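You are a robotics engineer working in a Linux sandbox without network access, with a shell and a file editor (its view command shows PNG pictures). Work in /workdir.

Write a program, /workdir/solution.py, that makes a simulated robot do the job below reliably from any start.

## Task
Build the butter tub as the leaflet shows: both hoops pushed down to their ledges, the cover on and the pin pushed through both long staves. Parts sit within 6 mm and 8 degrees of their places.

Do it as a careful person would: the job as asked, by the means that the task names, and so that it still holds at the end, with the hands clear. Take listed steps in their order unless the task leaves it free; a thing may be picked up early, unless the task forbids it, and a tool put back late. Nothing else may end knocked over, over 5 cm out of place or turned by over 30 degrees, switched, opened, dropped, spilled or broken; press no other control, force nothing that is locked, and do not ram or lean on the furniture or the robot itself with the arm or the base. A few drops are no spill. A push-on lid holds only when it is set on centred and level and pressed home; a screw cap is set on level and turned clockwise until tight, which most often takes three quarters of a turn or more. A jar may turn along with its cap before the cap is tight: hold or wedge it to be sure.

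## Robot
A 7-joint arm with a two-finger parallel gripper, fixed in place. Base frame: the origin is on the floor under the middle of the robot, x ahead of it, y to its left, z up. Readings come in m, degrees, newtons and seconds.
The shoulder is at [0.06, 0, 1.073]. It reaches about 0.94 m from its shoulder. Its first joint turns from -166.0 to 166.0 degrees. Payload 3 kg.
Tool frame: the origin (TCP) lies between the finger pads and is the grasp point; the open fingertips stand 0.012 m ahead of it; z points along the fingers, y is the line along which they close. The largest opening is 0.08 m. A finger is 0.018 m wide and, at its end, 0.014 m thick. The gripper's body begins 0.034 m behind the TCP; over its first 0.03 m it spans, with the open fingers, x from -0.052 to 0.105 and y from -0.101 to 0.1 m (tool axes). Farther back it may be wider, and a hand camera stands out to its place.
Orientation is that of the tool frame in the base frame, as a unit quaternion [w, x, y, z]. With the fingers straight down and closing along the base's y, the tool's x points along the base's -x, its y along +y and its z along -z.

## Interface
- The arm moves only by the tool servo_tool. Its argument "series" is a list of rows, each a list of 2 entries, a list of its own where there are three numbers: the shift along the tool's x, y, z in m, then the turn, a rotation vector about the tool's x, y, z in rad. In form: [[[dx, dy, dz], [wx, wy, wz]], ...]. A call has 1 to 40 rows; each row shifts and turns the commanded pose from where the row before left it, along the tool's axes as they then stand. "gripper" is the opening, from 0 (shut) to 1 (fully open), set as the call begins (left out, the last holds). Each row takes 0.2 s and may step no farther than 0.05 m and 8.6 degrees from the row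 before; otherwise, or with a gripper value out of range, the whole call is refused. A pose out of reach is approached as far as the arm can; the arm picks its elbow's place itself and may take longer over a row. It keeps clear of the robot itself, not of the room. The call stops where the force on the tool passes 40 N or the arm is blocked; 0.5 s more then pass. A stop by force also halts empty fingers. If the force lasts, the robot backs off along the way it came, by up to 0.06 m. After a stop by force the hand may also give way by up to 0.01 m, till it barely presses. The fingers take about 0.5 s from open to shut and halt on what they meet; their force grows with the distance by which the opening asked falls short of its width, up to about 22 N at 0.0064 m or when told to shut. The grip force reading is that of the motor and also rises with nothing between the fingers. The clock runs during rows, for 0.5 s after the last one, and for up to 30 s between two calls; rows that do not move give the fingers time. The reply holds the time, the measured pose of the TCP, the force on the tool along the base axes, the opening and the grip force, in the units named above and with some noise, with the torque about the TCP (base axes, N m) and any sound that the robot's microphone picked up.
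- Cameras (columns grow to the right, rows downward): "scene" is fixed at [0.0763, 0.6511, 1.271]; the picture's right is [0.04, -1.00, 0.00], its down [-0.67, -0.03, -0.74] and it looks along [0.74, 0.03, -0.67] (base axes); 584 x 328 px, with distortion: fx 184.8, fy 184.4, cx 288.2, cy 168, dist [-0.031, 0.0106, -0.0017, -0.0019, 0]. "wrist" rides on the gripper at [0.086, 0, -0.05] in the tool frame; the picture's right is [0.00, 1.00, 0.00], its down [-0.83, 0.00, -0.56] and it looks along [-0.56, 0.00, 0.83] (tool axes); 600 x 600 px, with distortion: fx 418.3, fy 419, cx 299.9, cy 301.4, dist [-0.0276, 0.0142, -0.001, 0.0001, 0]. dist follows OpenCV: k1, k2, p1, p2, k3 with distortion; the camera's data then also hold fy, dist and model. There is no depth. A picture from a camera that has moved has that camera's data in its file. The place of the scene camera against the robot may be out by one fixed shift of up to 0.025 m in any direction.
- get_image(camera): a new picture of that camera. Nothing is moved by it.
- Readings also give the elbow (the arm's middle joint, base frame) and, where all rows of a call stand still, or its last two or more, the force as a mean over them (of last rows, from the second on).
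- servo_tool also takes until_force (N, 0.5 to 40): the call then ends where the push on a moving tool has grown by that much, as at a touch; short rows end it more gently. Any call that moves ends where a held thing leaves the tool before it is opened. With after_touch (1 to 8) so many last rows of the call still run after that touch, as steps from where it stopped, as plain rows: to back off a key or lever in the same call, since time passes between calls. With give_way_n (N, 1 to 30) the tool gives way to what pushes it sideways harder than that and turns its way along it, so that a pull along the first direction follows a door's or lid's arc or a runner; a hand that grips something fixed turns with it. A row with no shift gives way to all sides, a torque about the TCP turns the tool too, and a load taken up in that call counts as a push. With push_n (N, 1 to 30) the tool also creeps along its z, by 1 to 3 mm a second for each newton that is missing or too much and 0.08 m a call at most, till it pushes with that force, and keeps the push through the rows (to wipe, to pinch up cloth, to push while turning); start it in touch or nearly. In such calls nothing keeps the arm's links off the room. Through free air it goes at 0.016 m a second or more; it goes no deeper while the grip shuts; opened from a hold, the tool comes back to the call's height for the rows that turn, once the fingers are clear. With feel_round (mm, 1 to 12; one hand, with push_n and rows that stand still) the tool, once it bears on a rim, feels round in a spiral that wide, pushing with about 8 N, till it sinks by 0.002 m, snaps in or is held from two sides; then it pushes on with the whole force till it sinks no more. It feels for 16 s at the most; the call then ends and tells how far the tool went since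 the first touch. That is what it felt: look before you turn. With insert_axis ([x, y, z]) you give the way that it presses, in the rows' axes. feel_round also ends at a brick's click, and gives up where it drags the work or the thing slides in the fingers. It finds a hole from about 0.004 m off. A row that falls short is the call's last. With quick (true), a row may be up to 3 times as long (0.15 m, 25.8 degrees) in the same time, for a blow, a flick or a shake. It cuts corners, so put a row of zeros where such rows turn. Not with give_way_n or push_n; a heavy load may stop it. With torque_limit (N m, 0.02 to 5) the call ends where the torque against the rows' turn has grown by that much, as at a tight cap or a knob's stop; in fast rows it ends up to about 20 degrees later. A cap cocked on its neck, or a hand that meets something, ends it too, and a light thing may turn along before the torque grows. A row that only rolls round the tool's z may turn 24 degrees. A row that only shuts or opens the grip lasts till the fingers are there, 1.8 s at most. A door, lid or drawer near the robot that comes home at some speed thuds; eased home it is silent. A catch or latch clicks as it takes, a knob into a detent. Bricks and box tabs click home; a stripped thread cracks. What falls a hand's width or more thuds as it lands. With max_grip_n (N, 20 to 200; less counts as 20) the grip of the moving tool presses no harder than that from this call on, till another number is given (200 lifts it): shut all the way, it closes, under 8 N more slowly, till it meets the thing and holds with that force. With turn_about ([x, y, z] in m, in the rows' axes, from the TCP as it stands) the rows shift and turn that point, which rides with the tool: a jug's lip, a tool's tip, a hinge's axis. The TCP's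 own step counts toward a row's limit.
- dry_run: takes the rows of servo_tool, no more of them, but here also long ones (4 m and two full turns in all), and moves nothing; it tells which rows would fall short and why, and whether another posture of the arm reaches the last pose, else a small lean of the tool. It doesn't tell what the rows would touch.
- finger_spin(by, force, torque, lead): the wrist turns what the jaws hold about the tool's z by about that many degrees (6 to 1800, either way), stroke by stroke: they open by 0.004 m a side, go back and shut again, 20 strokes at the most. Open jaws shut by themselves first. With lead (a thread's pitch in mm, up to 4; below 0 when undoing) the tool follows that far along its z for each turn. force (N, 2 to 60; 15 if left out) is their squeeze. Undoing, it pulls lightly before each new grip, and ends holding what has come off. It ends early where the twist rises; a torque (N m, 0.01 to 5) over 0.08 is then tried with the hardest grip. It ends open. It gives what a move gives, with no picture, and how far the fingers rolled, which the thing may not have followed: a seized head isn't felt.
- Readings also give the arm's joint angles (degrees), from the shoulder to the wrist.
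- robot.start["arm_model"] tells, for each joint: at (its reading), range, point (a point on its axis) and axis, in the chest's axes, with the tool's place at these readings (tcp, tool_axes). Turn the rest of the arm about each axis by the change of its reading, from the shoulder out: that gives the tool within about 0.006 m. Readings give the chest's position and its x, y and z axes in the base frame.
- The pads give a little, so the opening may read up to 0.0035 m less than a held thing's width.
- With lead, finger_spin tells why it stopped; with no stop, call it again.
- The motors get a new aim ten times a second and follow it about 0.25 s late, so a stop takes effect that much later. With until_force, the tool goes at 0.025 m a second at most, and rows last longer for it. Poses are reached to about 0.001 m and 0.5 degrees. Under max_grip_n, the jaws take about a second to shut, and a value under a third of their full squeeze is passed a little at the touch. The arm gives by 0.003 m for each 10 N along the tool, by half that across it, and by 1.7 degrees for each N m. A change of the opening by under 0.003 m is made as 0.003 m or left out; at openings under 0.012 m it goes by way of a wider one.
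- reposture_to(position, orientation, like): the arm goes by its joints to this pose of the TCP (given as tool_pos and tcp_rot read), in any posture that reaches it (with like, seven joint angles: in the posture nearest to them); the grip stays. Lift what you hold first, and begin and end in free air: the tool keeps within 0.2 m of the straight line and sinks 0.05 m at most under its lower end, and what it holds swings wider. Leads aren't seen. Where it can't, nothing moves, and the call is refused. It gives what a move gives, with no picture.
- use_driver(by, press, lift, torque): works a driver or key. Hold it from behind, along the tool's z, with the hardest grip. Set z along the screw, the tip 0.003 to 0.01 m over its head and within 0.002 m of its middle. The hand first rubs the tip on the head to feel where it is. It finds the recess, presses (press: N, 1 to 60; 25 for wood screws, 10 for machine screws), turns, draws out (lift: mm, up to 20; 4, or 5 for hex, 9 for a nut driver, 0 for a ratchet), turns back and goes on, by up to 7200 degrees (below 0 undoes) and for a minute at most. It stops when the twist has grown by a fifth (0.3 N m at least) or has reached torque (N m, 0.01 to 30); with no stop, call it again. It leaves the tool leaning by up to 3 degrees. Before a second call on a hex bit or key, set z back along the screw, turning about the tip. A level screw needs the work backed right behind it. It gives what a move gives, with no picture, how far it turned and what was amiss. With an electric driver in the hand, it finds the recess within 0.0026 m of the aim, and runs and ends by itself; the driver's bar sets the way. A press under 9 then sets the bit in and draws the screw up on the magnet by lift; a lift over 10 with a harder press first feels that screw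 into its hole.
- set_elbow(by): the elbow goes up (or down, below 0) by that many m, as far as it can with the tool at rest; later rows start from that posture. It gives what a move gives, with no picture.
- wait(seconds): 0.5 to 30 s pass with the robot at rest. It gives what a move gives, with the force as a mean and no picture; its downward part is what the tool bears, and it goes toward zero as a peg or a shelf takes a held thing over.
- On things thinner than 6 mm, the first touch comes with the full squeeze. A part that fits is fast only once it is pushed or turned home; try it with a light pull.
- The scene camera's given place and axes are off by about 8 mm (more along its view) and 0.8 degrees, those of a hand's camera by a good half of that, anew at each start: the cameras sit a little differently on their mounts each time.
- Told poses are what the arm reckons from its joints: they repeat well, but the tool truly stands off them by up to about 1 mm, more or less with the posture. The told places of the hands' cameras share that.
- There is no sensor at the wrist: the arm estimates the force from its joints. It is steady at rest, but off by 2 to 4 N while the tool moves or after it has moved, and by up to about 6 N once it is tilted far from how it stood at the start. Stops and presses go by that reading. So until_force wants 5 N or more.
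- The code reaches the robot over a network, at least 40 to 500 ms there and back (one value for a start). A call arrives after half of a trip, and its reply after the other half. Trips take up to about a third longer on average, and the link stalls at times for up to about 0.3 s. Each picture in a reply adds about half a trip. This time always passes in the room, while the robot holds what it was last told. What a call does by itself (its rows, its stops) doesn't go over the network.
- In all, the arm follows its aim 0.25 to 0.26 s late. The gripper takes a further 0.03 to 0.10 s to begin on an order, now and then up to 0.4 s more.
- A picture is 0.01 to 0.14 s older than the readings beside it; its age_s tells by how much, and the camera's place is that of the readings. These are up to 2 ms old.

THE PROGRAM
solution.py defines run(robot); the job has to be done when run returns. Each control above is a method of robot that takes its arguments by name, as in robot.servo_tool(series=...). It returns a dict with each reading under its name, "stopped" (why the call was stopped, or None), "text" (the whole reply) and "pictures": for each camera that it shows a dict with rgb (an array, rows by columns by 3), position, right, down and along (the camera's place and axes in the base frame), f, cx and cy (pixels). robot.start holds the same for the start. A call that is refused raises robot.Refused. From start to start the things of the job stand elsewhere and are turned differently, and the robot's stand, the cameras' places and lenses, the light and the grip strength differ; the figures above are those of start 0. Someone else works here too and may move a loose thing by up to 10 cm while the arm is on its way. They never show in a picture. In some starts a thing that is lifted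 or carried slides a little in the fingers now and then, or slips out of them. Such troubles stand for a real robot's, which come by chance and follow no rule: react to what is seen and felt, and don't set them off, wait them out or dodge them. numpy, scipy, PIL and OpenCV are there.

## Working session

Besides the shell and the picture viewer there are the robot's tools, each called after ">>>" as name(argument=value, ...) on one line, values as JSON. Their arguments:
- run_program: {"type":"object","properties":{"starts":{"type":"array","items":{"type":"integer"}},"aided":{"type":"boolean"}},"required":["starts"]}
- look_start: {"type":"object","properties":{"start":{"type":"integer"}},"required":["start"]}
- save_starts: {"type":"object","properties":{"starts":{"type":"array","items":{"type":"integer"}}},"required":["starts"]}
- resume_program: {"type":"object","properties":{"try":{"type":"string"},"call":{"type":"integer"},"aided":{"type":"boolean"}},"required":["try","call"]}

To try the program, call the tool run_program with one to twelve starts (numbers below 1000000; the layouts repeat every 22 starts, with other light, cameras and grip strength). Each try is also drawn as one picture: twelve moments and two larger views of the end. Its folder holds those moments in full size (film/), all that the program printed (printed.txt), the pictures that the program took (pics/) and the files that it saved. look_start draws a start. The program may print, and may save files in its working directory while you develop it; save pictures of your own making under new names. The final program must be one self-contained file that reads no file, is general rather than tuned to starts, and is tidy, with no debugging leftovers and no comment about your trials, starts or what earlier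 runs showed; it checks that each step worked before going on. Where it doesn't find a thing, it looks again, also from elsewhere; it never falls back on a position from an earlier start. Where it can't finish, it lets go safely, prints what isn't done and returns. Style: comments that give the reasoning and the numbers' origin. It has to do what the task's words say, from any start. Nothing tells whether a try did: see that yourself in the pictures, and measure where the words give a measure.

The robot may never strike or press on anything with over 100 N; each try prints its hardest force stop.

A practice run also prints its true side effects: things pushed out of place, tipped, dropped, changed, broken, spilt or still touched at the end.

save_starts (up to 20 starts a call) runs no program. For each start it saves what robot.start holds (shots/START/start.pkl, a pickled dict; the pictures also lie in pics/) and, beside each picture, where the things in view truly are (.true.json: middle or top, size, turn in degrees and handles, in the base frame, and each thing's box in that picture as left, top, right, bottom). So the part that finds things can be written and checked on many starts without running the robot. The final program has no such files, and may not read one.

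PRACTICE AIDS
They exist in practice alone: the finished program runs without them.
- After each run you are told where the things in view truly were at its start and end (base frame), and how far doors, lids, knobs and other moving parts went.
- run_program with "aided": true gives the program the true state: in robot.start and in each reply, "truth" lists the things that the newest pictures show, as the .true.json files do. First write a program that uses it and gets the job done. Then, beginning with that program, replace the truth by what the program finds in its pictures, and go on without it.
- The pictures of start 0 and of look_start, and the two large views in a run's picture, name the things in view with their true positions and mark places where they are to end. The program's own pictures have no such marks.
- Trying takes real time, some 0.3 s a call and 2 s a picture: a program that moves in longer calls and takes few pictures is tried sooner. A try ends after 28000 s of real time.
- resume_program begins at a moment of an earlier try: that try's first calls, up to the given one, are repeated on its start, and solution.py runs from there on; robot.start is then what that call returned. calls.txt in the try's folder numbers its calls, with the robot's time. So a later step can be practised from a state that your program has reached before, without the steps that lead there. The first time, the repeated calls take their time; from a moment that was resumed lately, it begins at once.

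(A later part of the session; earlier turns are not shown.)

```bash
cd /workdir/dev; cat src/40_vision.py src/70_scene.py
```

```text
# ------------------------------------------------------------------ pictures, and fitting outlines to them


class Mount:
    """How far the hand camera truly sits from its told place, in its own axes."""

    def __init__(self):
        self.offset = np.eye(4)


class View:
    """A picture with its lens distortion taken out, and the camera's pose."""

    def __init__(self, picture, mount=None, opening=None):
        rgb = np.asarray(picture["rgb"])
        self.size = np.array(rgb.shape[1::-1])
        self.f = np.array([picture["f"], picture.get("fy", picture["f"])])
        self.centre = np.array([picture["cx"], picture["cy"]])
        K = np.array([[self.f[0], 0, self.centre[0]], [0, self.f[1], self.centre[1]], [0, 0, 1]])
        self.rgb = cv2.undistort(rgb, K, np.array(picture.get("dist", np.zeros(5)), float))
        frame = np.column_stack([picture[k] for k in ("right", "down", "along")])
        self.told = pose(Rotation.from_matrix(frame).as_matrix(), picture["position"])
        self.mount = mount or Mount()
        self.free = np.zeros(rgb.shape[:2], np.uint8)
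        self.free[5:-5, 5:-5] = 1
        if opening is not None:
            self.uncovered(self.free, placed(self.told @ inv(CAMERA), grown(fingers(opening), 3 * MM)))
        # Brightness and two colour differences: wood on wood may differ in colour alone.
        mix = np.float32([[0.3, 0.55, 0.15], [1, -1, 0], [0, -1, 1]])
        self.colour = cv2.transform(cv2.GaussianBlur(self.rgb.astype(np.float32), (0, 0), 0.7), mix)

    @cached_property
    def gradient(self):
        """The colour gradient's size, and its direction as the cosine and sine of the doubled angle."""
        gx, gy = (cv2.Sobel(self.colour, -1, dx, 1 - dx, scale=1 / 8) for dx in (1, 0))
        xx, yy, xy = (cv2.GaussianBlur(dot(a, b), (0, 0), 0.6) for a, b in ((gx, gx), (gy, gy), (gx, gy)))
        size = np.hypot(xx - yy, 2 * xy) + 1e-6
        return np.sqrt(size), (xx - yy) / size, 2 * xy / size

    @cached_property
    def grain(self):
        """The gradient that noise and wood grain give; most of a picture has no edge."""
        return float(np.median(self.gradient[0][::5, ::5])) + 0.15

    @cached_property
    def edges(self):
        """Thinned edges, smeared by a pixel, with their doubled angles: clutter sums to 0 along an outline."""
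        size, c, s = self.gradient
        across = np.dstack([np.sqrt(np.abs(1 + c) / 2), np.copysign(np.sqrt(np.abs(1 - c) / 2), s)])
        grid = np.dstack(np.meshgrid(*(np.arange(n, dtype=np.float32) for n in self.size)))
        ridge = (size >= self.sample(grid + across, size)) & (size > self.sample(grid - across, size))
        strength = ridge * np.clip(size / self.grain / 2.5 - 0.5, 0, 1) * self.free
        return np.dstack([cv2.GaussianBlur(np.dstack([strength * c, strength * s]), (0, 0), 1.1) * 2.5, self.free])

    def broad_edges(self, without=NO_BOXES):
        """The edges smeared more widely, for rough poses, less those that the given boxes cover."""
        free = self.uncovered(self.free.copy(), without)
        return np.dstack([cv2.GaussianBlur(self.edges[..., :2] * free[..., None], (0, 0), 1.6) * 1.55, free])

    @cached_property
    def segments(self):
        """The straight edges of 14 pixels or more, as pairs of pixels."""
        grey = np.clip(self.colour[..., 0] * 1.6 / self.grain, 0, None)
        grey = np.where(grey < 170, grey, 170 + 85 * np.tanh((grey - 170) / 120)).astype(np.uint8)
        found = cv2.createLineSegmentDetector(cv2.LSD_REFINE_STD, 1.0).detect(grey)[0]
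        ends = np.zeros((0, 2, 2)) if found is None else found.reshape(-1, 2, 2).astype(float)
        return ends[(norm(ends[:, 1] - ends[:, 0], axis=1) > 14) & (self.lookup(self.free, ends.mean(1)) > 0)]

    def evidence(self, points, along, field=None):
        """About 1 where the picture has an edge through the point in that direction, and whether it shows it."""
        lens = np.array([[self.f[0], 0, self.centre[0]], [0, self.f[1], self.centre[1]], [0, 0, 1]])
        M = (lens @ self.T[:3, :3].T).astype(np.float32)
        size = points.shape[:-1]
        x, y, w = M @ points.reshape(-1, 3).T.astype(np.float32, copy=False) - np.float32(M @ self.eye)[:, None]
        dx, dy, dw = M @ np.broadcast_to(along, points.shape).reshape(-1, 3).T.astype(np.float32, copy=False)
        w = 1 / np.maximum(w, 1e-3)
        x, y = x * w, y * w
        dx, dy = dx - x * dw, dy - y * dw
        cell = (np.clip(y + 0.5, 0, self.size[1] - 1.0, dtype=np.float32).astype(np.int32) * int(self.size[0])
                + np.clip(x + 0.5, 0, self.size[0] - 1.0, dtype=np.float32).astype(np.int32))
        c, s, free = (self.edges if field is None else field).reshape(-1, 3).take(cell, 0).T
        xx, yy = dx * dx, dy * dy
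        return ((c * (yy - xx) - 2 * s * dx * dy) / (xx + yy + 1e-6)).reshape(size), free.reshape(size)

    @property
    def T(self):
        return self.told @ self.mount.offset

    @property
    def eye(self):
        return self.T[:3, 3]

    def uncovered(self, mask, boxes):
        """Clear in the mask what these boxes cover."""
        for tips in corners(boxes):
            if self.local(tips)[:, 2].min() > 0.005:
                cv2.fillConvexPoly(mask, cv2.convexHull(self.pixels(tips).astype(np.int32)), 0)
        return mask

    def local(self, points):
        T = self.T
        return (points - T[:3, 3]) @ T[:3, :3]

    def pixels(self, points):
        X = self.local(points)
        return X[..., :2] / np.maximum(X[..., 2:], 1e-3) * self.f + self.centre

    def rays(self, pixels):
        flat = (pixels - self.centre) / self.f
        return np.concatenate([flat, np.ones_like(flat[..., :1])], -1) @ self.T[:3, :3].T

    def lookup(self, image, pixels):
        """The image's values at the nearest pixels; beyond the picture, those at its border."""
        u = np.clip(pixels + 0.5, 0, self.size - 1).astype(int)
        return image[u[..., 1], u[..., 0]]

    def shows(self, points):
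        return self.lookup(self.free, self.pixels(points)) > 0

    def sample(self, pixels, image=None):
        """Interpolated values on a grid of pixels (rows, columns, 2)."""
        return cv2.remap(self.colour if image is None else image, pixels.astype(np.float32), None,
                         cv2.INTER_LINEAR, borderMode=cv2.BORDER_REPLICATE)


def seen(part, view, cover=NO_BOXES):
    """The indices of the part's edge points that the view should show."""
    shape, eye = part.shape, apply(inv(part.T), view.eye)
    facing = dot(shape.normals, (eye - shape.points)[:, None]) > 0
    i = np.flatnonzero((facing[:, 0] != facing[:, 1]) | (facing[:, 0] & shape.crease))
    i = i[view.shows(apply(part.T, shape.points[i]))]
    i = i[~hidden(eye, shape.points[i], shape.core)]
    return i[~hidden(view.eye, apply(part.T, shape.points[i]), cover)]


def search(view, points, along, reach):
    """Look across each edge point for an edge within reach pixels.

    Gives the normal, how far along it the edge lies, how clear it is (0 to 1) and the pixels per m of edge.
    """
    u = view.pixels(points)
    t = (view.pixels(points + 0.1 * MM * along) - u) / (0.1 * MM)
    scale = norm(t, axis=1) + 1e-9
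    t = t / scale[:, None]
    n = t[:, ::-1] * [-1, 1]
    s = np.arange(-reach - 1, reach + 1.01, 0.5)
    line = (u[:, None] + s[:, None] * n[:, None]).astype(np.float32)
    profile = sum(view.sample(line + np.float32(k * t[:, None])) for k in (-2, 0, 2))
    step = profile[:, 2:] - profile[:, :-2]
    step = np.sqrt(dot(step, step)) / (3 * view.grain)
    s, middle = s[2:-2], step[:, 1:-1]
    merit = ((middle > step[:, 2:]) & (middle >= step[:, :-2])) * np.log1p(middle ** 2 / 4) * np.exp(-1.4 * (s / reach) ** 2)
    rows, k = np.arange(len(u)), merit.argmax(1)
    before, peak, after = (step[rows, k + d] for d in range(3))
    offset = s[k] + 0.25 * (before - after) / np.minimum(before - 2 * peak + after, -1e-6)
    clear = np.clip(peak / 2.5 - 0.5, 0, 1) * (merit[rows, k] > 0)
    return n, np.where(clear > 0, offset, 0), clear, scale


def pull(view, points, n):
    """How many pixels each point's image moves along n for each m that the point moves, in the base frame."""
    X = view.local(points)
    g = n * view.f / X[:, 2:]
    return np.c_[g, -dot(g, X[:, :2]) / X[:, 2]] @ view.T[:3, :3].T


def nudged(T, about, step):
    """A pose shifted by step[:3] and turned by step[3:] about a point."""
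    R = from_rotvec(step[3:])
    return pose(R, about - R @ about + step[:3]) @ T


def robust_step(J, offset, weight, stiffness, spread):
    """Least squares for J step = offset, in which edges that miss by more than spread pixels count less."""
    step, H = np.zeros(J.shape[1]), np.diag(stiffness)
    for widen in (2, 1.4, 1, 1):
        w = weight / (1 + ((J @ step - offset) / (widen * spread)) ** 2) ** 2
        H = (J.T * w) @ J + np.diag(stiffness)
        step = np.linalg.solve(H, (J.T * w) @ offset)
    return step, H


# Weak springs that keep a fit from drifting where the pictures say nothing: 1 pixel for 2 mm or 2 degrees.
LOOSE = 1 / np.array([2 * MM] * 3 + [2 * DEG] * 3) ** 2
LEVEL = LOOSE * [1, 1, 1, 1e8, 1e8, 1]


def matches(part, view, cover, reach):
    i = seen(part, view, cover)
    if not len(i):
        return None
    points = apply(part.T, part.shape.points[i])
    n, offset, clear, scale = search(view, points, part.shape.along[i] @ part.T[:3, :3].T, reach)
    return i, points, n, offset, clear, scale * part.shape.length[i]


def near_boxes(part, views, boxes):
    """Those of the boxes that could stand between the part and one of the views."""
    if not len(boxes):
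        return boxes
    way = np.concatenate([np.linspace(part.middle, view.eye, 8) for view in views])
    return boxes[point_gaps(way, boxes).min(0) < part.shape.size + 0.03]


def fit(part, views, cover=NO_BOXES, reaches=(5, 3, 2, 2), stiffness=LOOSE):
    """Move the part till its edges lie on those of the pictures."""
    for reach in reaches:
        rows, middle = [], part.middle
        for view in views:
            found = matches(part, view, cover, reach)
            if found:
                _, points, n, offset, clear, pixels = found
                g = pull(view, points, n)
                rows.append(np.c_[g, np.cross(points - middle, g), offset, clear * np.minimum(pixels / 6, 1.5)])
        if rows:
            rows = np.concatenate(rows)
            step, _ = robust_step(rows[:, :6], rows[:, 6], rows[:, 7], stiffness, max(0.7, reach / 3))
            part.T = nudged(part.T, middle, step)
    return part


def rate(part, views, cover=NO_BOXES):
    """Set the part's score, the share of its visible edges that the pictures bear out, and its gain.

    Shown is the length of those edges. The gain is the length of edge found less half the length missed, in pixels. It serves to
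    compare rival poses, so edges that run together in a picture count once.
    """
    found = total = 0.0
    for view in views:
        match = matches(part, view, cover, 2)
        if match:
            _, points, n, offset, clear, pixels = match
            u = view.pixels(points).astype(np.float32)
            n, half = n.astype(np.float32), pixels.astype(np.float32) / 2
            t = n[:, ::-1] * np.float32([-1, 1])
            across, along = (np.abs(d @ u.T - dot(d, u)[:, None]) for d in (n, t))
            overlap = np.clip(half + half[:, None] - along, 0, 2 * np.minimum(half, half[:, None]))
            crowd = (overlap * np.clip(2 - across / 1.2, 0, 1) * (np.abs(n @ n.T) > 0.9)).sum(1)
            weight = pixels * pixels / np.maximum(crowd, 1e-6)
            found += (weight * clear * np.exp(-0.5 * (offset / 0.6) ** 2)).sum()
            total += weight.sum()
    part.score, part.gain, part.shown = found / (total + 30), found - 0.5 * (total - found), total
    return part


def calibrate(mount, parts, sightings):
    """Fit the hand camera's mounting error along with the poses of level parts seen from several sides.

    A sighting is the part's index, a view, and the part as fitted to that view alone.
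    """
    marks = []
    for k, view, own in sightings:
        found = matches(own, view, NO_BOXES, 2)
        if found:
            i, points, n, offset, clear, _ = found
            marks.append((k, view, i, n, dot(view.pixels(points), n) + offset, clear))
    for spread in (20, 5, 1.5, 0.7):
        rows = []
        for k, view, i, n, mark, clear in marks:
            points = apply(parts[k].T, parts[k].shape.points[i])
            g = pull(view, points, n)
            own = g @ view.T[:3, :3]
            row = np.zeros((len(g), 6 * len(parts) + 8))
            row[:, 6 * k:6 * k + 6] = np.c_[g, np.cross(points - parts[k].middle, g)]
            row[:, -8:] = np.c_[-own, -np.cross(view.local(points), own), mark - dot(view.pixels(points), n), clear]
            rows.append(row)
        # The mount is off by about 4 mm and 0.5 degrees: that weighs as a quarter pixel at a dozen points.
        prior = np.zeros((6, 6 * len(parts) + 8))
        scale = 0.25 / np.repeat([4 * MM, 0.5 * DEG], 3)
        error = np.r_[mount.offset[:3, 3], to_rotvec(mount.offset[:3, :3])]
        prior[:, -8:] = np.c_[np.diag(scale), -scale * error, np.full(6, 12)]
        rows = np.concatenate(rows + [prior])
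        step, _ = robust_step(rows[:, :-2], rows[:, -2], rows[:, -1], np.r_[np.tile(LEVEL, len(parts)), LOOSE] / 100, spread)
        for k, part in enumerate(parts):
            part.T = nudged(part.T, part.middle, step[6 * k:6 * k + 6])
        mount.offset = mount.offset @ pose(from_rotvec(step[-3:]), step[-6:-3])
# ------------------------------------------------------------------ what stands where

KIT = {LONG: 2, SHORT: 8, LIGHT_HOOP: 1, DARK_HOOP: 1, COVER: 1, PIN: 1}
STAVES = (LONG, SHORT)


def below(z):
    return np.array([box((-2000, 2000), (-2000, 2000), (z / MM - 300, z / MM))])


def out_from_shoulder(points):
    return norm((points - SHOULDER)[..., :2], axis=-1)


class Scene:
    """The parts as last seen, and the ways to look at them."""

    def __init__(self, arm):
        self.arm = arm
        self.tub = self.board = self.leaflet = None
        self.loose = []             # parts that lie about
        self.built = {}             # parts in their places, by the place's name
        self.clutter = NO_BOXES     # whatever else stands up from the table
        self.views = []             # pictures taken since the hand last touched anything
        # Till the table is known, the hand keeps above the height at which it started.
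        self.unknown = below(min(arm.T[2, 3] - 0.04, SHOULDER[2] - 0.06))

    @property
    def floor(self):
        return self.tub.T[2, 3] - BOARD_THICKNESS

    def parts(self, *without):
        fixtures = [p for p in (self.tub, self.board, self.leaflet) if p]
        return [p for p in fixtures + self.loose + list(self.built.values()) if p not in without]

    def obstacles(self, *without):
        table = below(self.floor) if self.board else NO_BOXES
        return np.concatenate([ROBOT_BULK, table, self.unknown, self.clutter, boxes_of(self.parts(*without))])

    def missing(self, shape):
        return KIT[shape] - sum(p.shape is shape for p in self.parts())

    def on_board(self, *point):
        return apply(self.board.T, point)

    def look(self, eye, target, rolls=None):
        view = look(self.arm, eye, target, self.obstacles(), rolls)
        if view:
            self.views.append(view)
        return view

    def find_tub(self):
        """Sweep the hand camera round from on high till it shows the tub's bottom."""
        tub = spot_tub(self.arm.picture())
        self.arm.servo(shifted(self.arm.T, max(0.03, SHOULDER[2] + 0.02 - self.arm.T[2, 3]) * UP))
        for reach, azimuth in [(r, a * DEG) for r in (0.55, 0.35, 0.75) for a in (20, 60, 100, -20, -60, -100)]:
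            if tub.score > 0.55:
                break
            way = level_dir(azimuth)
            view = self.look(SHOULDER + 0.75 * reach * way + 0.16 * UP, SHOULDER + reach * way - 0.35 * UP)
            tub = spot_tub(view) if view else tub
        if tub.score <= 0.55:
            raise Trouble("the tub's bottom is not to be seen")
        self.tub = tub

    def find_board(self):
        """See the tub from several sides, which also shows how the camera sits on its mount; then find the board."""
        tub, mount = self.tub, self.arm.mount
        # The leaflet on its stand is the tallest thing near the work, at 0.26 m.
        self.unknown = below(tub.T[2, 3] + 0.265)
        inward = heading(SHOULDER - tub.middle)
        sightings = []
        for side, lean, roll in ((0, 0.17, 0), (75, 0.15, 70), (-75, 0.15, -70), (0, 0.01, 130), (0, 0.06, -130)):
            eye = tub.middle + lean * level_dir(inward + side * DEG) + 0.35 * UP
            view = self.look(eye, tub.middle, (roll + np.array([0, -25, 25, -50, 50])) * DEG)
            own = view and spot_tub(view)
            if own and own.score > 0.5 and norm(own.middle - tub.middle) < 0.15:
                own.T = nearest_turn(own.T, (sightings[0][2] if sightings else own).T, 36 * DEG)
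                sightings.append((0, view, own))
        if len(sightings) < 3:
            raise Trouble("the tub's bottom is not to be seen from enough sides")
        tub.T = sightings[0][2].T
        calibrate(mount, [tub], sightings)
        self.views = [view for _, view, _ in sightings]
        self.board = find_board(tub, self.views)
        if not self.board:
            raise Trouble("the board is not to be seen")
        tub.T = nearest_turn(tub.T, self.board.T, 36 * DEG)

    def recalibrate(self, views):
        """Many views of the racks and the tub fix the camera's mount to a few tenths of a millimetre."""
        for reaches in ((10, 7, 4, 2), (5, 3, 2)):
            parts = [self.tub, self.board]
            sightings = [(k, view, rate(fit(Part(p.shape, p.T), [view], reaches=reaches, stiffness=LEVEL / 4), [view]))
                         for k, p in enumerate(parts) for view in views]
            calibrate(self.arm.mount, parts, [s for s in sightings if s[2].score > 0.3])

    def scan(self, stations):
        for eye, target in stations:
            self.look(self.on_board(*eye), self.on_board(*target))

    def survey(self):
        """Look over the whole board and find the kit's parts and all that stands about."""
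        self.find_tub()
        self.find_board()
        self.scan([((x, -0.08, 0.39), (0.9 * x, 0.16, 0.03)) for x in (0.0, 0.15, 0.3, 0.45)]
                  + [((x, -0.24, 0.37), (x + 0.03, -0.06, 0)) for x in (0.44, 0.28, 0.12)])
        self.recalibrate(self.views)
        self.leaflet = find_leaflet(space_lines(self.views, self.floor, self.floor + 0.3)[0], self.board)
        if self.leaflet:
            self.unknown = below(self.floor + 0.2)      # a long stave may stand anywhere
        self.scan(STAVE_STATIONS)
        self.recalibrate(self.views)
        self.search(self.views)
        self.unknown = NO_BOXES

    def search(self, views):
        """Find the missing parts in these views; what else stands up in them is kept as clutter."""
        lines, votes = space_lines(views, self.floor - 4 * MM, self.floor + 0.3)
        near = (np.abs(apply(inv(self.board.T), lines.mean(1))[:, :2] - (-0.05, 0)) < (0.7, 0.35)).all(1)
        lines, votes = lines[near], votes[near]
        for shape in (LIGHT_HOOP, DARK_HOOP, COVER):
            if self.missing(shape):
                for x in (0.3, -0.3):
                    part = find_flat(shape, views, self.parts(), self.on_board(x, 0, 0), 0.38, self.floor)
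                    if part:
                        self.loose.append(part)
                        break
        wanted = self.missing(LONG) + self.missing(SHORT)
        if wanted > 0:
            x, y = np.meshgrid(np.arange(-0.66, 0.36, 0.003), np.arange(-0.26, 0.26, 0.003))
            grid = np.float32(apply(self.board.T, np.dstack([x, y, 0 * x])))
            self.loose += find_staves(lines, views, self.parts(), self.floor, grid, wanted)
        if self.missing(PIN):
            self.loose += filter(None, [find_pin(lines, views, self.parts(), self.floor)])
        odd = (votes >= 3) & (lines[..., 2].max(1) > self.floor + 0.025) & unexplained(lines, self.parts(), 6 * MM)
        self.clutter = np.concatenate([NO_BOXES] + [post(line, self.floor) for line in lines[odd]])

    def inspect(self, part, count=2, distance=0.22):
        """Take close pictures of a part from sides that show much of it and lie well apart."""
        ways = np.array([np.cos(e) * level_dir(a) + np.sin(e) * UP
                         for e in (48 * DEG, 68 * DEG) for a in np.arange(10) * 36 * DEG])
        eyes = part.middle + distance * ways
        points, cover = apply(part.T, part.shape.points[::4]), boxes_of(self.parts(part, self.board, self.tub))
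        merit = np.array([1 - hidden(eye, points, cover).mean() for eye in eyes])
        merit += 0.4 * np.abs(ways @ part.T[:3, 0]) * (part.shape in STAVES) - 8 * np.maximum(0, out_from_shoulder(eyes) - 0.7)
        views = []
        for _ in range(count + 3):
            spread = np.min([angle_between(ways, v.eye - part.middle) for v in views] + [np.full(len(ways), 45 * DEG)], 0)
            k = np.argmax(merit + 1.5 * spread - 0.4 * norm(eyes - self.arm.T[:3, 3], axis=1))
            merit[k] = -np.inf
            views += filter(None, [self.look(eyes[k], part.middle)])
            if len(views) == count:
                break
        return views

    def refit(self, part, views, reaches=(5, 3, 2, 2), stiffness=LOOSE):
        """A copy of the part fitted to the views, with the other parts in the way."""
        cover = near_boxes(part, views, solid(self.parts(part)))
        return rate(fit(Part(part.shape, part.T), views, cover, reaches, stiffness), views, cover)


def post(line, floor):
    """A box from the table up to a line in space."""
    way = (line[1] - line[0]) * [1, 1, 0]
    half = norm(way) / 2 / MM + 3
    return placed(pose(rot(2, heading(way)), (*line.mean(0)[:2], floor)),
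                  np.array([box((-half, half), (-3, 3), (0, (line[:, 2].max() - floor) / MM + 2))]))


# Eye and target in the board's frame: slanting views from the front and along the racks, which show standing
# staves, and views from above. Neighbours are some 0.13 m apart, so that each place is in five or more of them.
STAVE_STATIONS = ([((x, -0.34, 0.31), (x - 0.02, -0.06, 0.02)) for x in (0.0, -0.14, -0.28, -0.42)]
                  + [((-0.58, -0.22, 0.33), (-0.42, -0.06, 0.02))]
                  + [((x, -0.1, 0.37), (x - 0.03, -0.04, 0)) for x in (-0.52, -0.39, -0.26, -0.13)]
                  + [((-0.06, 0.0, 0.3), (-0.28, 0.0, 0.02))]
                  + [((x, 0.06, 0.35), (x - 0.03, 0.05, 0)) for x in (-0.18, -0.31, -0.44)]
                  + [((-0.5, 0.0, 0.31), (-0.26, 0.0, 0.02))])
```

```bash
cd /workdir/dev; cat src/50_finding.py
```

```text
# ------------------------------------------------------------------ finding the parts


def level_grid(middle, half, cell, z):
    ticks = np.arange(-half, half, cell)
    x, y = np.meshgrid(ticks + middle[0], ticks + middle[1])
    return np.dstack([x, y, np.full_like(x, z)]).astype(np.float32)


def peaks(image, count, apart_cells=9):
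    """The highest local maxima as (row, column) pairs."""
    rows, columns = np.nonzero(image >= cv2.dilate(image, np.ones((apart_cells, apart_cells))))
    order = np.argsort(-image[rows, columns])[:count]
    return list(zip(rows[order], columns[order]))


def spot_tub(view):
    """The best match in one picture of the bottom's pale floor within its dark groove, at any distance."""
    ticks = np.arange(-18, 19) * 4.0
    r, a = np.hypot(ticks, ticks[:, None]), np.arctan2(ticks[:, None], ticks)
    sector = np.floor(a / (np.pi / 3)) % 6
    light = np.log(view.colour[..., 0] + 5)
    found = []
    for depth in 0.2 * 1.06 ** np.arange(23):
        ahead = view.eye + depth * view.T[:3, 2] / max(-view.T[2, 2], 0.5)
        grid = level_grid(ahead, 1.1 * depth, 4 * MM, view.eye[2] - depth)
        flat = view.sample(view.pixels(grid), light)
        steps = []
        for k in range(6):
            floor, groove = (sector == k) & (r < 50) & (r > 30), (sector == k) & (r > 57) & (r < 65)
            steps.append(cv2.filter2D(flat, -1, floor / floor.sum() - groove / groove.sum()))
        # The weakest sector is left out: a stave may hide it.
        contrast = np.sort(steps, 0)[1:4].mean(0) * view.shows(grid)
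        found += [(contrast[cell], grid[cell]) for cell in peaks(contrast, 2)]
    found.sort(key=lambda f: -f[0])
    floors = [rate(fit(Part(FLOOR, pose(rot(2, yaw), place - 26 * MM * UP)), [view], reaches=(10, 8, 5, 3, 2),
                       stiffness=LEVEL / 25), [view]) for _, place in found[:5] for yaw in (0, 12 * DEG, 24 * DEG)]
    best = max(floors, key=lambda floor: floor.gain)
    tub = fit(Part(BOTTOM, best.T), [view], reaches=(2, 2), stiffness=LEVEL / 25)
    tub.score = best.score
    return tub


def nearest_turn(T, like, period):
    """A symmetric part's pose, turned about its z by whole periods to lie nearest to another."""
    angle = heading(T[:3, :3].T @ like[:3, 0])
    return T @ pose(rot(2, np.round(angle / period) * period))


def lay(shape, top, views, middle, half, heights, yaws, count, without=NO_BOXES, cell=2.5 * MM):
    """Likely poses of a level part: its edges at the height top are correlated with the pictures' edges."""
    on_top = (np.abs(shape.points[:, 2] - top) < MM) & (np.abs(shape.along[:, 2]) < 0.1)
    found = []
    for z in heights:
        grid = level_grid(middle, half, cell, z + top)
        field = np.zeros((2,) + grid.shape[:2], np.float32)
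        looks = np.ones(grid.shape[:2], np.float32)
        for view in views:
            edges = view.broad_edges(without)
            for k in range(4):
                value, shown = view.evidence(grid, level_dir(k * np.pi / 4), edges)
                field[k % 2] += value if k < 2 else -value
            looks += shown
        field /= looks
        for yaw in yaws:
            xy = np.round(shape.points[on_top] @ rot(2, yaw).T / cell).astype(int)[:, :2]
            reach = np.abs(xy).max()
            angle = 2 * (heading(shape.along[on_top]) + yaw)
            match = 0
            for plane, wave in zip(field, (np.cos(angle), np.sin(angle))):
                kernel = np.zeros((2 * reach + 1,) * 2, np.float32)
                np.add.at(kernel, (xy[:, 1] + reach, xy[:, 0] + reach), wave)
                match = match + cv2.filter2D(plane, -1, kernel, borderType=cv2.BORDER_CONSTANT)
            found += [(match[c], pose(rot(2, yaw), grid[c] - top * UP)) for c in peaks(match, count)]
    found.sort(key=lambda f: -f[0])
    parts = []
    for _, T in found:
        if len(parts) < count and all(np.any(np.greater(apart(T, p.T), (0.012, 20 * DEG))) for p in parts):
            parts.append(Part(shape, T))
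    return parts


def showing(views, point, most=10):
    """The views that have the point in the picture, the nearest first."""
    return sorted((v for v in views if v.shows(point)), key=lambda v: norm(v.eye - point))[:most]


def space_lines(views, floor, ceiling):
    """Straight edges in space (n, 2, 3): segments paired across two views and borne out by the others."""
    f = np.linspace(0.08, 0.92, 7)[:, None]
    rays = [view.rays(view.segments) for view in views]
    planes = [unit(np.cross(r[:, 0], r[:, 1])) for r in rays]
    lines, merits = [np.zeros((0, 2, 3))], [np.zeros(0)]
    for a, view in enumerate(views):
        others = sorted((b for b, v in enumerate(views) if norm(v.eye - view.eye) > 0.03),
                        key=lambda b: norm(views[b].eye - view.eye))[:7]
        source, ends = [np.zeros(0, int)], [np.zeros((0, 2, 3))]
        for b in others[:5]:
            slant = rays[a] @ planes[b].T
            depth = planes[b] @ (views[b].eye - view.eye) / np.where(np.abs(slant) < 1e-9, 1e-9, slant)
            z = view.eye[2] + depth * rays[a][..., 2:]
            i, j = np.nonzero(((z > floor) & (z < ceiling) & (depth > 0.08)).all(1)
                              & (np.abs(planes[a] @ planes[b].T) < np.cos(7 * DEG)))
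            P = view.eye + depth[i, :, j, None] * rays[a][i]
            start, way = views[b].segments[j, 0], views[b].segments[j, 1] - views[b].segments[j, 0]
            s = dot(views[b].pixels(P) - start[:, None], way[:, None]) / dot(way, way)[:, None]
            shared = np.minimum(s[:, 1], 1) - np.maximum(s[:, 0], 0)
            keep = shared > 0.4 * np.maximum(1, s[:, 1] - s[:, 0])
            source.append(i[keep])
            ends.append(P[keep])
        source, ends = np.concatenate(source), np.concatenate(ends)
        way = ends[:, 1:] - ends[:, :1]
        points = ends[:, :1] + f * way
        found = np.zeros(len(ends))
        looks = np.zeros(len(ends))
        for b in others:
            value, shown = views[b].evidence(points, way)
            found += np.clip(value, 0, 1).mean(1) ** 2
            looks += shown.mean(1)
        # One of the views is the pair's own, so it proves nothing.
        merit = (found - 0.8) / np.maximum(looks - 1, min(2, len(views) - 2))
        order = np.argsort(-merit)
        best = order[np.unique(source[order], return_index=True)[1]]
        best = best[merit[best] > 0.3]
        lines.append(ends[best])
        merits.append(merit[best])
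    return merged(np.concatenate(lines), np.concatenate(merits))


def merged(lines, merits):
    """Drop lines that lie along a better one; gives the rest, and how many stand behind each."""
    length = norm(lines[:, 1] - lines[:, 0], axis=1)
    left, kept, votes = np.ones(len(lines), bool), [], []
    for k in np.argsort(-merits * np.sqrt(length)):
        if left[k]:
            offset = lines - lines[k].mean(0)
            s = offset @ unit(lines[k, 1] - lines[k, 0])
            same = left & ((dot(offset, offset) - s * s < (2.5 * MM) ** 2) & (np.abs(s) < length[k] / 2 + 0.012)).all(1)
            left &= ~same
            kept.append(k)
            votes.append(same.sum())
    return lines[kept], np.array(votes, int)


def rough_scores(shape, poses, fields):
    """A quick score for many poses: the mean evidence at a few of the edge points that face the cameras."""
    i = shape.sparse
    normals, offsets = shape.normals[i], dot(shape.normals[i], shape.points[i, None])
    out = []
    for T in np.array_split(poses.astype(np.float32), len(poses) // 1500 + 1):
        turn = np.swapaxes(T[:, :3, :3], 1, 2)
        points, along = np.float32(shape.points[i]) @ turn + T[:, None, :3, 3], np.float32(shape.along[i]) @ turn
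        found = total = 0
        for view, field in fields:
            eye = dot(turn, (view.eye - T[:, :3, 3])[:, None])
            facing = (eye @ normals[:, 0].T > offsets[:, 0]) | (eye @ normals[:, 1].T > offsets[:, 1])
            value, shown = view.evidence(points, along, field)
            found += np.minimum(value, 1) * facing
            total += facing * (0.25 + 0.75 * shown)
        # A guess that merely runs along one strong line must not pass for a part: its weakest region counts double.
        shares = found @ shape.regions / (total @ shape.regions + 1)
        out.append(0.6 * shares.mean(1) + 0.4 * shares.min(1))
    return np.concatenate(out)


def poses_along(shape, line, floor):
    """Poses that lay one of the shape's straight edges along a line in space, in all turns about it."""
    length = norm(line[1] - line[0])
    along = unit(line[1] - line[0])
    frame = pose(axes(along, UP if abs(along[2]) < 0.9 else (1, 0, 0)), line.mean(0))
    poses = [np.zeros((0, 4, 4))]
    for start, end, turns in shape.anchors:
        spare = norm(end - start) - length
        if -8 * MM < spare < max(1.2 * length, 0.015):
            rolls = frame @ pose(rot(2, np.arange(turns) * 2 * np.pi / turns))
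            for sign in (1, -1):
                for slide in (0,) if spare < 7 * MM else (-spare / 2, spare / 2):
                    own = pose(axes(sign * (end - start), (1, 0.01, 0)), (start + end) / 2 + slide * unit(end - start))
                    poses.append(rolls @ inv(own))
    poses = np.concatenate(poses)
    low = apply(poses, shape.points[shape.sparse])[..., 2].min(1) - floor
    return poses[(low > -7 * MM) & (low < 0.05)]


def climb(shape, poses, fields):
    """Improve rough poses by small steps along and about each of their own axes."""
    scores = rough_scores(shape, poses, fields)
    for size in (2.5, 2.5, 1.5, 1.5, 1):
        steps = np.concatenate([np.eye(6), -np.eye(6)]) * size * MM * [1, 1, 1, 18, 18, 50]
        moves = np.array([nudged(np.eye(4), shape.middle, step) for step in steps])
        trial = rough_scores(shape, (poses[:, None] @ moves).reshape(-1, 4, 4), fields).reshape(-1, 12)
        # Try all the helpful steps at once as well.
        helps = (trial[:, :6] > np.maximum(scores[:, None], trial[:, 6:])) * 1.0 - (trial[:, 6:] > np.maximum(scores[:, None], trial[:, :6]))
        R = from_rotvec(helps @ steps[:6, 3:])
        joint = poses @ pose(R, shape.middle - R @ shape.middle + helps @ steps[:6, :3])
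        options = np.concatenate([poses[:, None] @ moves, joint[:, None], poses[:, None]], 1)
        trial = np.c_[trial, rough_scores(shape, joint, fields), scores]
        poses, scores = options[np.arange(len(poses)), trial.argmax(1)], trial.max(1)
    return poses, scores


def upright_edges(fields, grid, count=25):
    """Places on a level grid above which the pictures show an upright edge.

    A standing stave is seen end on from above, so its sides seldom give long segments.
    """
    found = looks = 0
    for height in np.linspace(0.03, 0.12, 6):
        for view, field in fields.items():
            value, shown = view.evidence(grid + np.float32(height * UP), UP, field)
            found, looks = found + np.minimum(value, 1), looks + shown
    return [grid[cell] for cell in peaks(np.float32(found / (looks + 12)), count, 7)]


def poses_standing(shape, foot, heights):
    """Poses of a stave that stands with one of its sides at this place."""
    turns = pose(rot(2, np.arange(36) * 10 * DEG))
    return np.concatenate([pose(p=(*foot[:2], z)) @ turns @ pose(p=(-4 * MM, side * 0.019, 0))
                           for z in heights for side in (-1, 1)])


def rough_guesses(shape, seeds, fields):
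    """Parts with rough scores, from the best few poses of each seed (an array of poses)."""
    groups = {}
    for poses in filter(len, seeds):
        near = showing(fields, apply(poses, shape.middle[None])[:, 0].mean(0), 7)
        if len(near) > 1:
            scores = rough_scores(shape, poses, [(view, fields[view]) for view in near[:5]])
            groups.setdefault(frozenset(near), []).append(poses[np.argsort(-scores)[:4]])
    guesses = []
    for near, poses in groups.items():
        for T, score in zip(*climb(shape, np.concatenate(poses), [(view, fields[view]) for view in near])):
            guesses.append(Part(shape, T, score))
    return guesses


HALF_TURNS = (np.eye(3), rot(0, np.pi), rot(2, np.pi), rot(1, np.pi))


def turned_staves(shape, middle):
    """The four ways in which a stave may fill the same slab; middle is the pose of the slab's middle."""
    return [Part(shape, middle @ pose(R) @ pose(p=(-4.5 * MM, 0, -shape.height / 2))) for R in HALF_TURNS]


def slab(stave):
    return stave.T @ pose(p=(4.5 * MM, 0, stave.shape.height / 2))


def best_turn(stave, views, cover):
    """Fit all four ways of lying. The best one comes back, with its lead over the next as a share."""
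    rivals = [rate(fit(p, views, cover, (4, 3, 2, 2)), views, cover) for p in turned_staves(stave.shape, slab(stave))]
    rivals.sort(key=lambda p: -p.gain)
    rivals[0].lead = (rivals[0].gain - rivals[1].gain) / max(rivals[0].gain, 100)
    return rivals[0]


def clash(part, others, depth=2.5 * MM):
    """Whether the part would reach into one of the others."""
    fixed = solid(others)
    return len(fixed) > 0 and gaps(placed(part.T, part.shape.core), fixed).min() < -depth


def find_board(tub, views):
    """The board lies under the tub, square with one of the floor's ten flats, unless the tub was moved."""
    turns = np.arange(10) * 36 * DEG
    for guess in (lambda: [Part(BOARD, tub.T @ pose(rot(2, turn))) for turn in turns],
                  lambda: lay(BOARD, RACK_HEIGHT * MM, views, tub.middle, 0.5, [tub.T[2, 3]], np.arange(180) * 2 * DEG, 12)):
        boards = [rate(fit(board, views, reaches=(5, 4, 3, 2, 2), stiffness=LEVEL), views) for board in guess()]
        board = max(boards, key=lambda b: b.gain)
        if board.score > 0.35:
            return board
    return None


def unexplained(lines, parts, within=3 * MM):
    """Which lines do not run along or within one of the parts."""
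    if not len(lines) or not parts:
        return np.ones(len(lines), bool)
    points = lines[:, :1] + np.linspace(0.1, 0.9, 5)[:, None] * (lines[:, 1:] - lines[:, :1])
    return (point_gaps(points.reshape(-1, 3), boxes_of(parts)).min(1).reshape(-1, 5) > within).mean(1) > 0.3


def find_staves(lines, views, known, floor, grid, wanted):
    """Up to so many staves that the known parts leave unexplained; those found first may hide the later ones."""
    staves = []
    lines = lines[(norm(lines[:, 1] - lines[:, 0], axis=1) > 0.022) & (lines[..., 2].max(1) > floor + 3 * MM)]
    tried = []
    for attempt in range(4):
        lines = lines[unexplained(lines, known + staves, 2.5 * MM)]
        taken = grown(boxes_of([p for p in known + staves if p.shape is not BOARD]), 1.5 * MM)
        fields = {view: view.broad_edges(taken) for view in views}
        feet = upright_edges(fields, grid) if attempt else []
        guesses = []
        for shape in (SHORT, LONG):
            seeds = [poses_along(shape, line, floor) for line in lines]
            seeds += [poses_standing(shape, foot, (floor, floor + BOARD_THICKNESS)) for foot in feet]
            guesses += rough_guesses(shape, seeds, fields)
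        count, misses = len(staves), 0
        for guess in sorted(guesses, key=lambda g: -g.score):
            if guess.score < 0.15 or misses >= (25 if attempt else 3) or len(staves) >= wanted:
                break
            if clash(guess, known + staves) or any(same_slab(guess, p, 6 * MM, 15 * DEG) for p in tried):
                continue
            start, stave = Part(guess.shape, guess.T), settle(guess, views, known + staves)
            if stave:
                staves.append(stave)
            else:
                misses += 1
                tried += [start] * (attempt > 0)
        if len(staves) >= wanted or (attempt and len(staves) == count):
            break
    return staves


def plain_face(stave, views, cover):
    """How much edge, and what hue, the views show on the stave's broad faces, away from its own edges."""
    y, z = np.meshgrid((-9, -3, 3, 9), [h for h in np.r_[14:46:6, 63:90:6, 106:146:6] if h * MM < stave.shape.height - 0.01])
    busy, colours = [], []
    for view in views:
        facing = unit(apply(inv(stave.T), view.eye) - stave.shape.middle)[0]
        if abs(facing) > 0.55:
            x = (facing > 0) * np.where(z < 53, 14, np.where(z < 96, 11, 8))
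            points = apply(stave.T, np.c_[x.ravel(), y.ravel(), z.ravel()] * MM)
            u = view.pixels(points[view.shows(points) & ~hidden(view.eye, points, cover)])
            busy.append(view.lookup(view.gradient[0], u) > 3.5 * view.grain)
            colours.append(view.lookup(view.colour, u))
    if sum(map(len, busy)) < 20:
        return 0.0, np.ones(3)
    return np.concatenate(busy).mean(), np.median(np.concatenate(colours), 0)


def find_leaflet(lines, board):
    """The leaflet's stand as a part with one box: its page is the sloping plane that holds the most line length."""
    floor = board.T[2, 3] - BOARD_THICKNESS
    lines = lines[(apply(inv(board.T), lines.mean(1))[:, 1] > 0.12) & (lines[..., 2].mean(1) > floor + 0.015)]
    length = norm(lines[:, 1] - lines[:, 0], axis=1)
    best, most = None, 0.5
    for yaw in np.arange(-40, 41, 1.0) * DEG:
        for slope in np.arange(14, 47, 2.0) * DEG:
            R = board.T[:3, :3] @ rot(2, yaw) @ rot(0, -slope)
            depth = lines @ R[:, 1]
            on = np.abs(depth[:, 0] - depth[:, 1]) < 4 * MM
            near = np.abs(depth[on, 0] - depth[on, :1]) < 3 * MM
            if on.any() and (near @ length[on]).max() > most:
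                most = (near @ length[on]).max()
                best = R, lines[on][near[(near @ length[on]).argmax()]].reshape(-1, 3) @ R
    if best is None:
        return None
    R, on = best
    # An A3 page, 420 by 297 mm: what has not been seen of its width may lie on either side.
    left, right = on[:, 0].min() / MM, on[:, 0].max() / MM
    depth = np.median(on[:, 1])
    foot = (floor - R[2, 1] * depth) / R[2, 2] / MM
    page = box((min(left, right - 420) - 8, max(right, left + 420) + 8), (depth / MM - 5, depth / MM + 150), (foot - 20, foot + 310))
    return Part(Shape("leaflet", [outline(rectangle((0, 10), (0, 10)), 0)], [page], [page]), pose(R))


def settle(guess, views, others):
    """The stave that a guess comes to, of whichever kind and way of lying fits best; None if the fit is poor."""
    near = showing(views, guess.middle, 7)
    if len(near) < 2:
        return None
    cover = near_boxes(guess, near, solid(others))
    if rate(fit(guess, near, cover, (4, 3, 2)), near, cover).score < 0.35:
        return None
    stave = best_turn(guess, near, cover)
    # The other kind shares one end with it.
    kind = LONG if stave.shape is SHORT else SHORT
    for end in (0, stave.shape.height - kind.height):
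        other = rate(fit(Part(kind, stave.T @ pose(p=(0, 0, end))), near, cover, (3, 2)), near, cover)
        if other.gain > 0.6 * stave.gain:
            stave = max(stave, best_turn(other, near, cover), key=lambda p: p.gain)
    stave.face = plain_face(stave, near, cover)
    return stave if stave.score > 0.48 and stave.lead > 0.1 and stave.face[0] < 0.25 and not clash(stave, others, 1.5 * MM) else None


def same_slab(a, b, distance, angle):
    A, B = slab(a), slab(b)
    return (a.shape is b.shape and norm(A[:3, 3] - B[:3, 3]) < distance
            and np.abs(dot(A[:3, :3].T, B[:3, :3].T)).min() > np.cos(angle))


def solid(parts):
    """The boxes within the parts: what lies behind them is hidden for certain."""
    return np.concatenate([NO_BOXES] + [placed(p.T, p.shape.core) for p in parts])


def best_of(guesses, views, others, reaches=(7, 5, 3, 2, 2)):
    """Fit the guesses; the best one that is well borne out and takes no other part's room, or None."""
    found = []
    for guess in guesses:
        near = showing(views, guess.middle, 6)
        if len(near) > 1 and not clash(guess, others, 6 * MM):
            cover = near_boxes(guess, near, solid(others))
            if rate(fit(guess, near, cover, reaches), near, cover).score > 0.4 and not clash(guess, others):
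                found.append(guess)
    return max(found, key=lambda p: p.score, default=None)


def find_flat(shape, views, others, middle, half, floor):
    """A hoop or the cover, lying on the table, on the board, or across the board's edge."""
    yaws = np.arange(18) * 10 * DEG if shape is COVER else [0]
    taken = boxes_of([p for p in others if p.shape is not BOARD])
    guesses = lay(shape, 17 * MM, views, middle, half, floor + np.array([2, 10, 18]) * MM, yaws, 5, taken)
    if shape is COVER:
        # Tipped onto its rim, the cover leans by some 12 degrees.
        tips = [nudged(np.eye(4), shape.middle, np.r_[0, 0, 0, 10 * DEG * level_dir(k * np.pi / 3)]) for k in range(6)]
        guesses += [Part(shape, guess.T @ tip) for guess in guesses[:2] for tip in tips]
    return best_of(guesses, views, others)


def find_pin(lines, views, others, floor):
    """The pin: a rod beside one of the unexplained lines, slid along it to where its outline and head fit."""
    lines = lines[(norm(lines[:, 1] - lines[:, 0], axis=1) > 0.03) & unexplained(lines, others, MM)]
    fields = {view: view.broad_edges(solid([p for p in others if p.shape is not BOARD])) for view in views}
    guesses = []
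    for line in lines[lines[..., 2].min(1) < floor + 0.06]:
        near = showing(views, line.mean(0), 5)
        along = unit(line[1] - line[0])
        if len(near) < 2 or abs(along[2]) > 0.8:
            continue
        side = unit(np.cross(along, UP))
        tips = line.mean(0) + np.array([-5, 0, 5])[:, None, None] * MM * side - np.arange(10, 150, 3)[:, None] * MM * along
        poses = np.concatenate([pose(axes(along, side), tips.reshape(-1, 3)),
                                pose(axes(-along, side), 2 * line.mean(0) - tips.reshape(-1, 3))])
        found = total = 0
        for view in near:
            # The outline of a rod lies beside its axis as the eye sees it.
            across = unit(np.cross(along, view.eye - line.mean(0)))
            spine = apply(poses, np.outer([8, 30, 55, 80, 105, 135, 150, 158, 166, 0, 171], UP) * MM)
            widths = np.array([5] * 6 + [9.9] * 3 + [0, 0])[:, None] * MM
            for sign in (-1, 1):
                value, shown = view.evidence(spine + sign * widths * across, np.where(widths > 0, along, across), fields[view])
                found, total = found + np.minimum(value, 1).sum(1), total + (0.25 + 0.75 * shown).sum(1)
        guesses.append(Part(PIN, poses[(found / total).argmax()], (found / total).max()))
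    guesses.sort(key=lambda g: -g.score)
    return best_of([g for g in guesses if not clash(g, others, 4 * MM)][:12], views, others, (4, 3, 2, 2))
```

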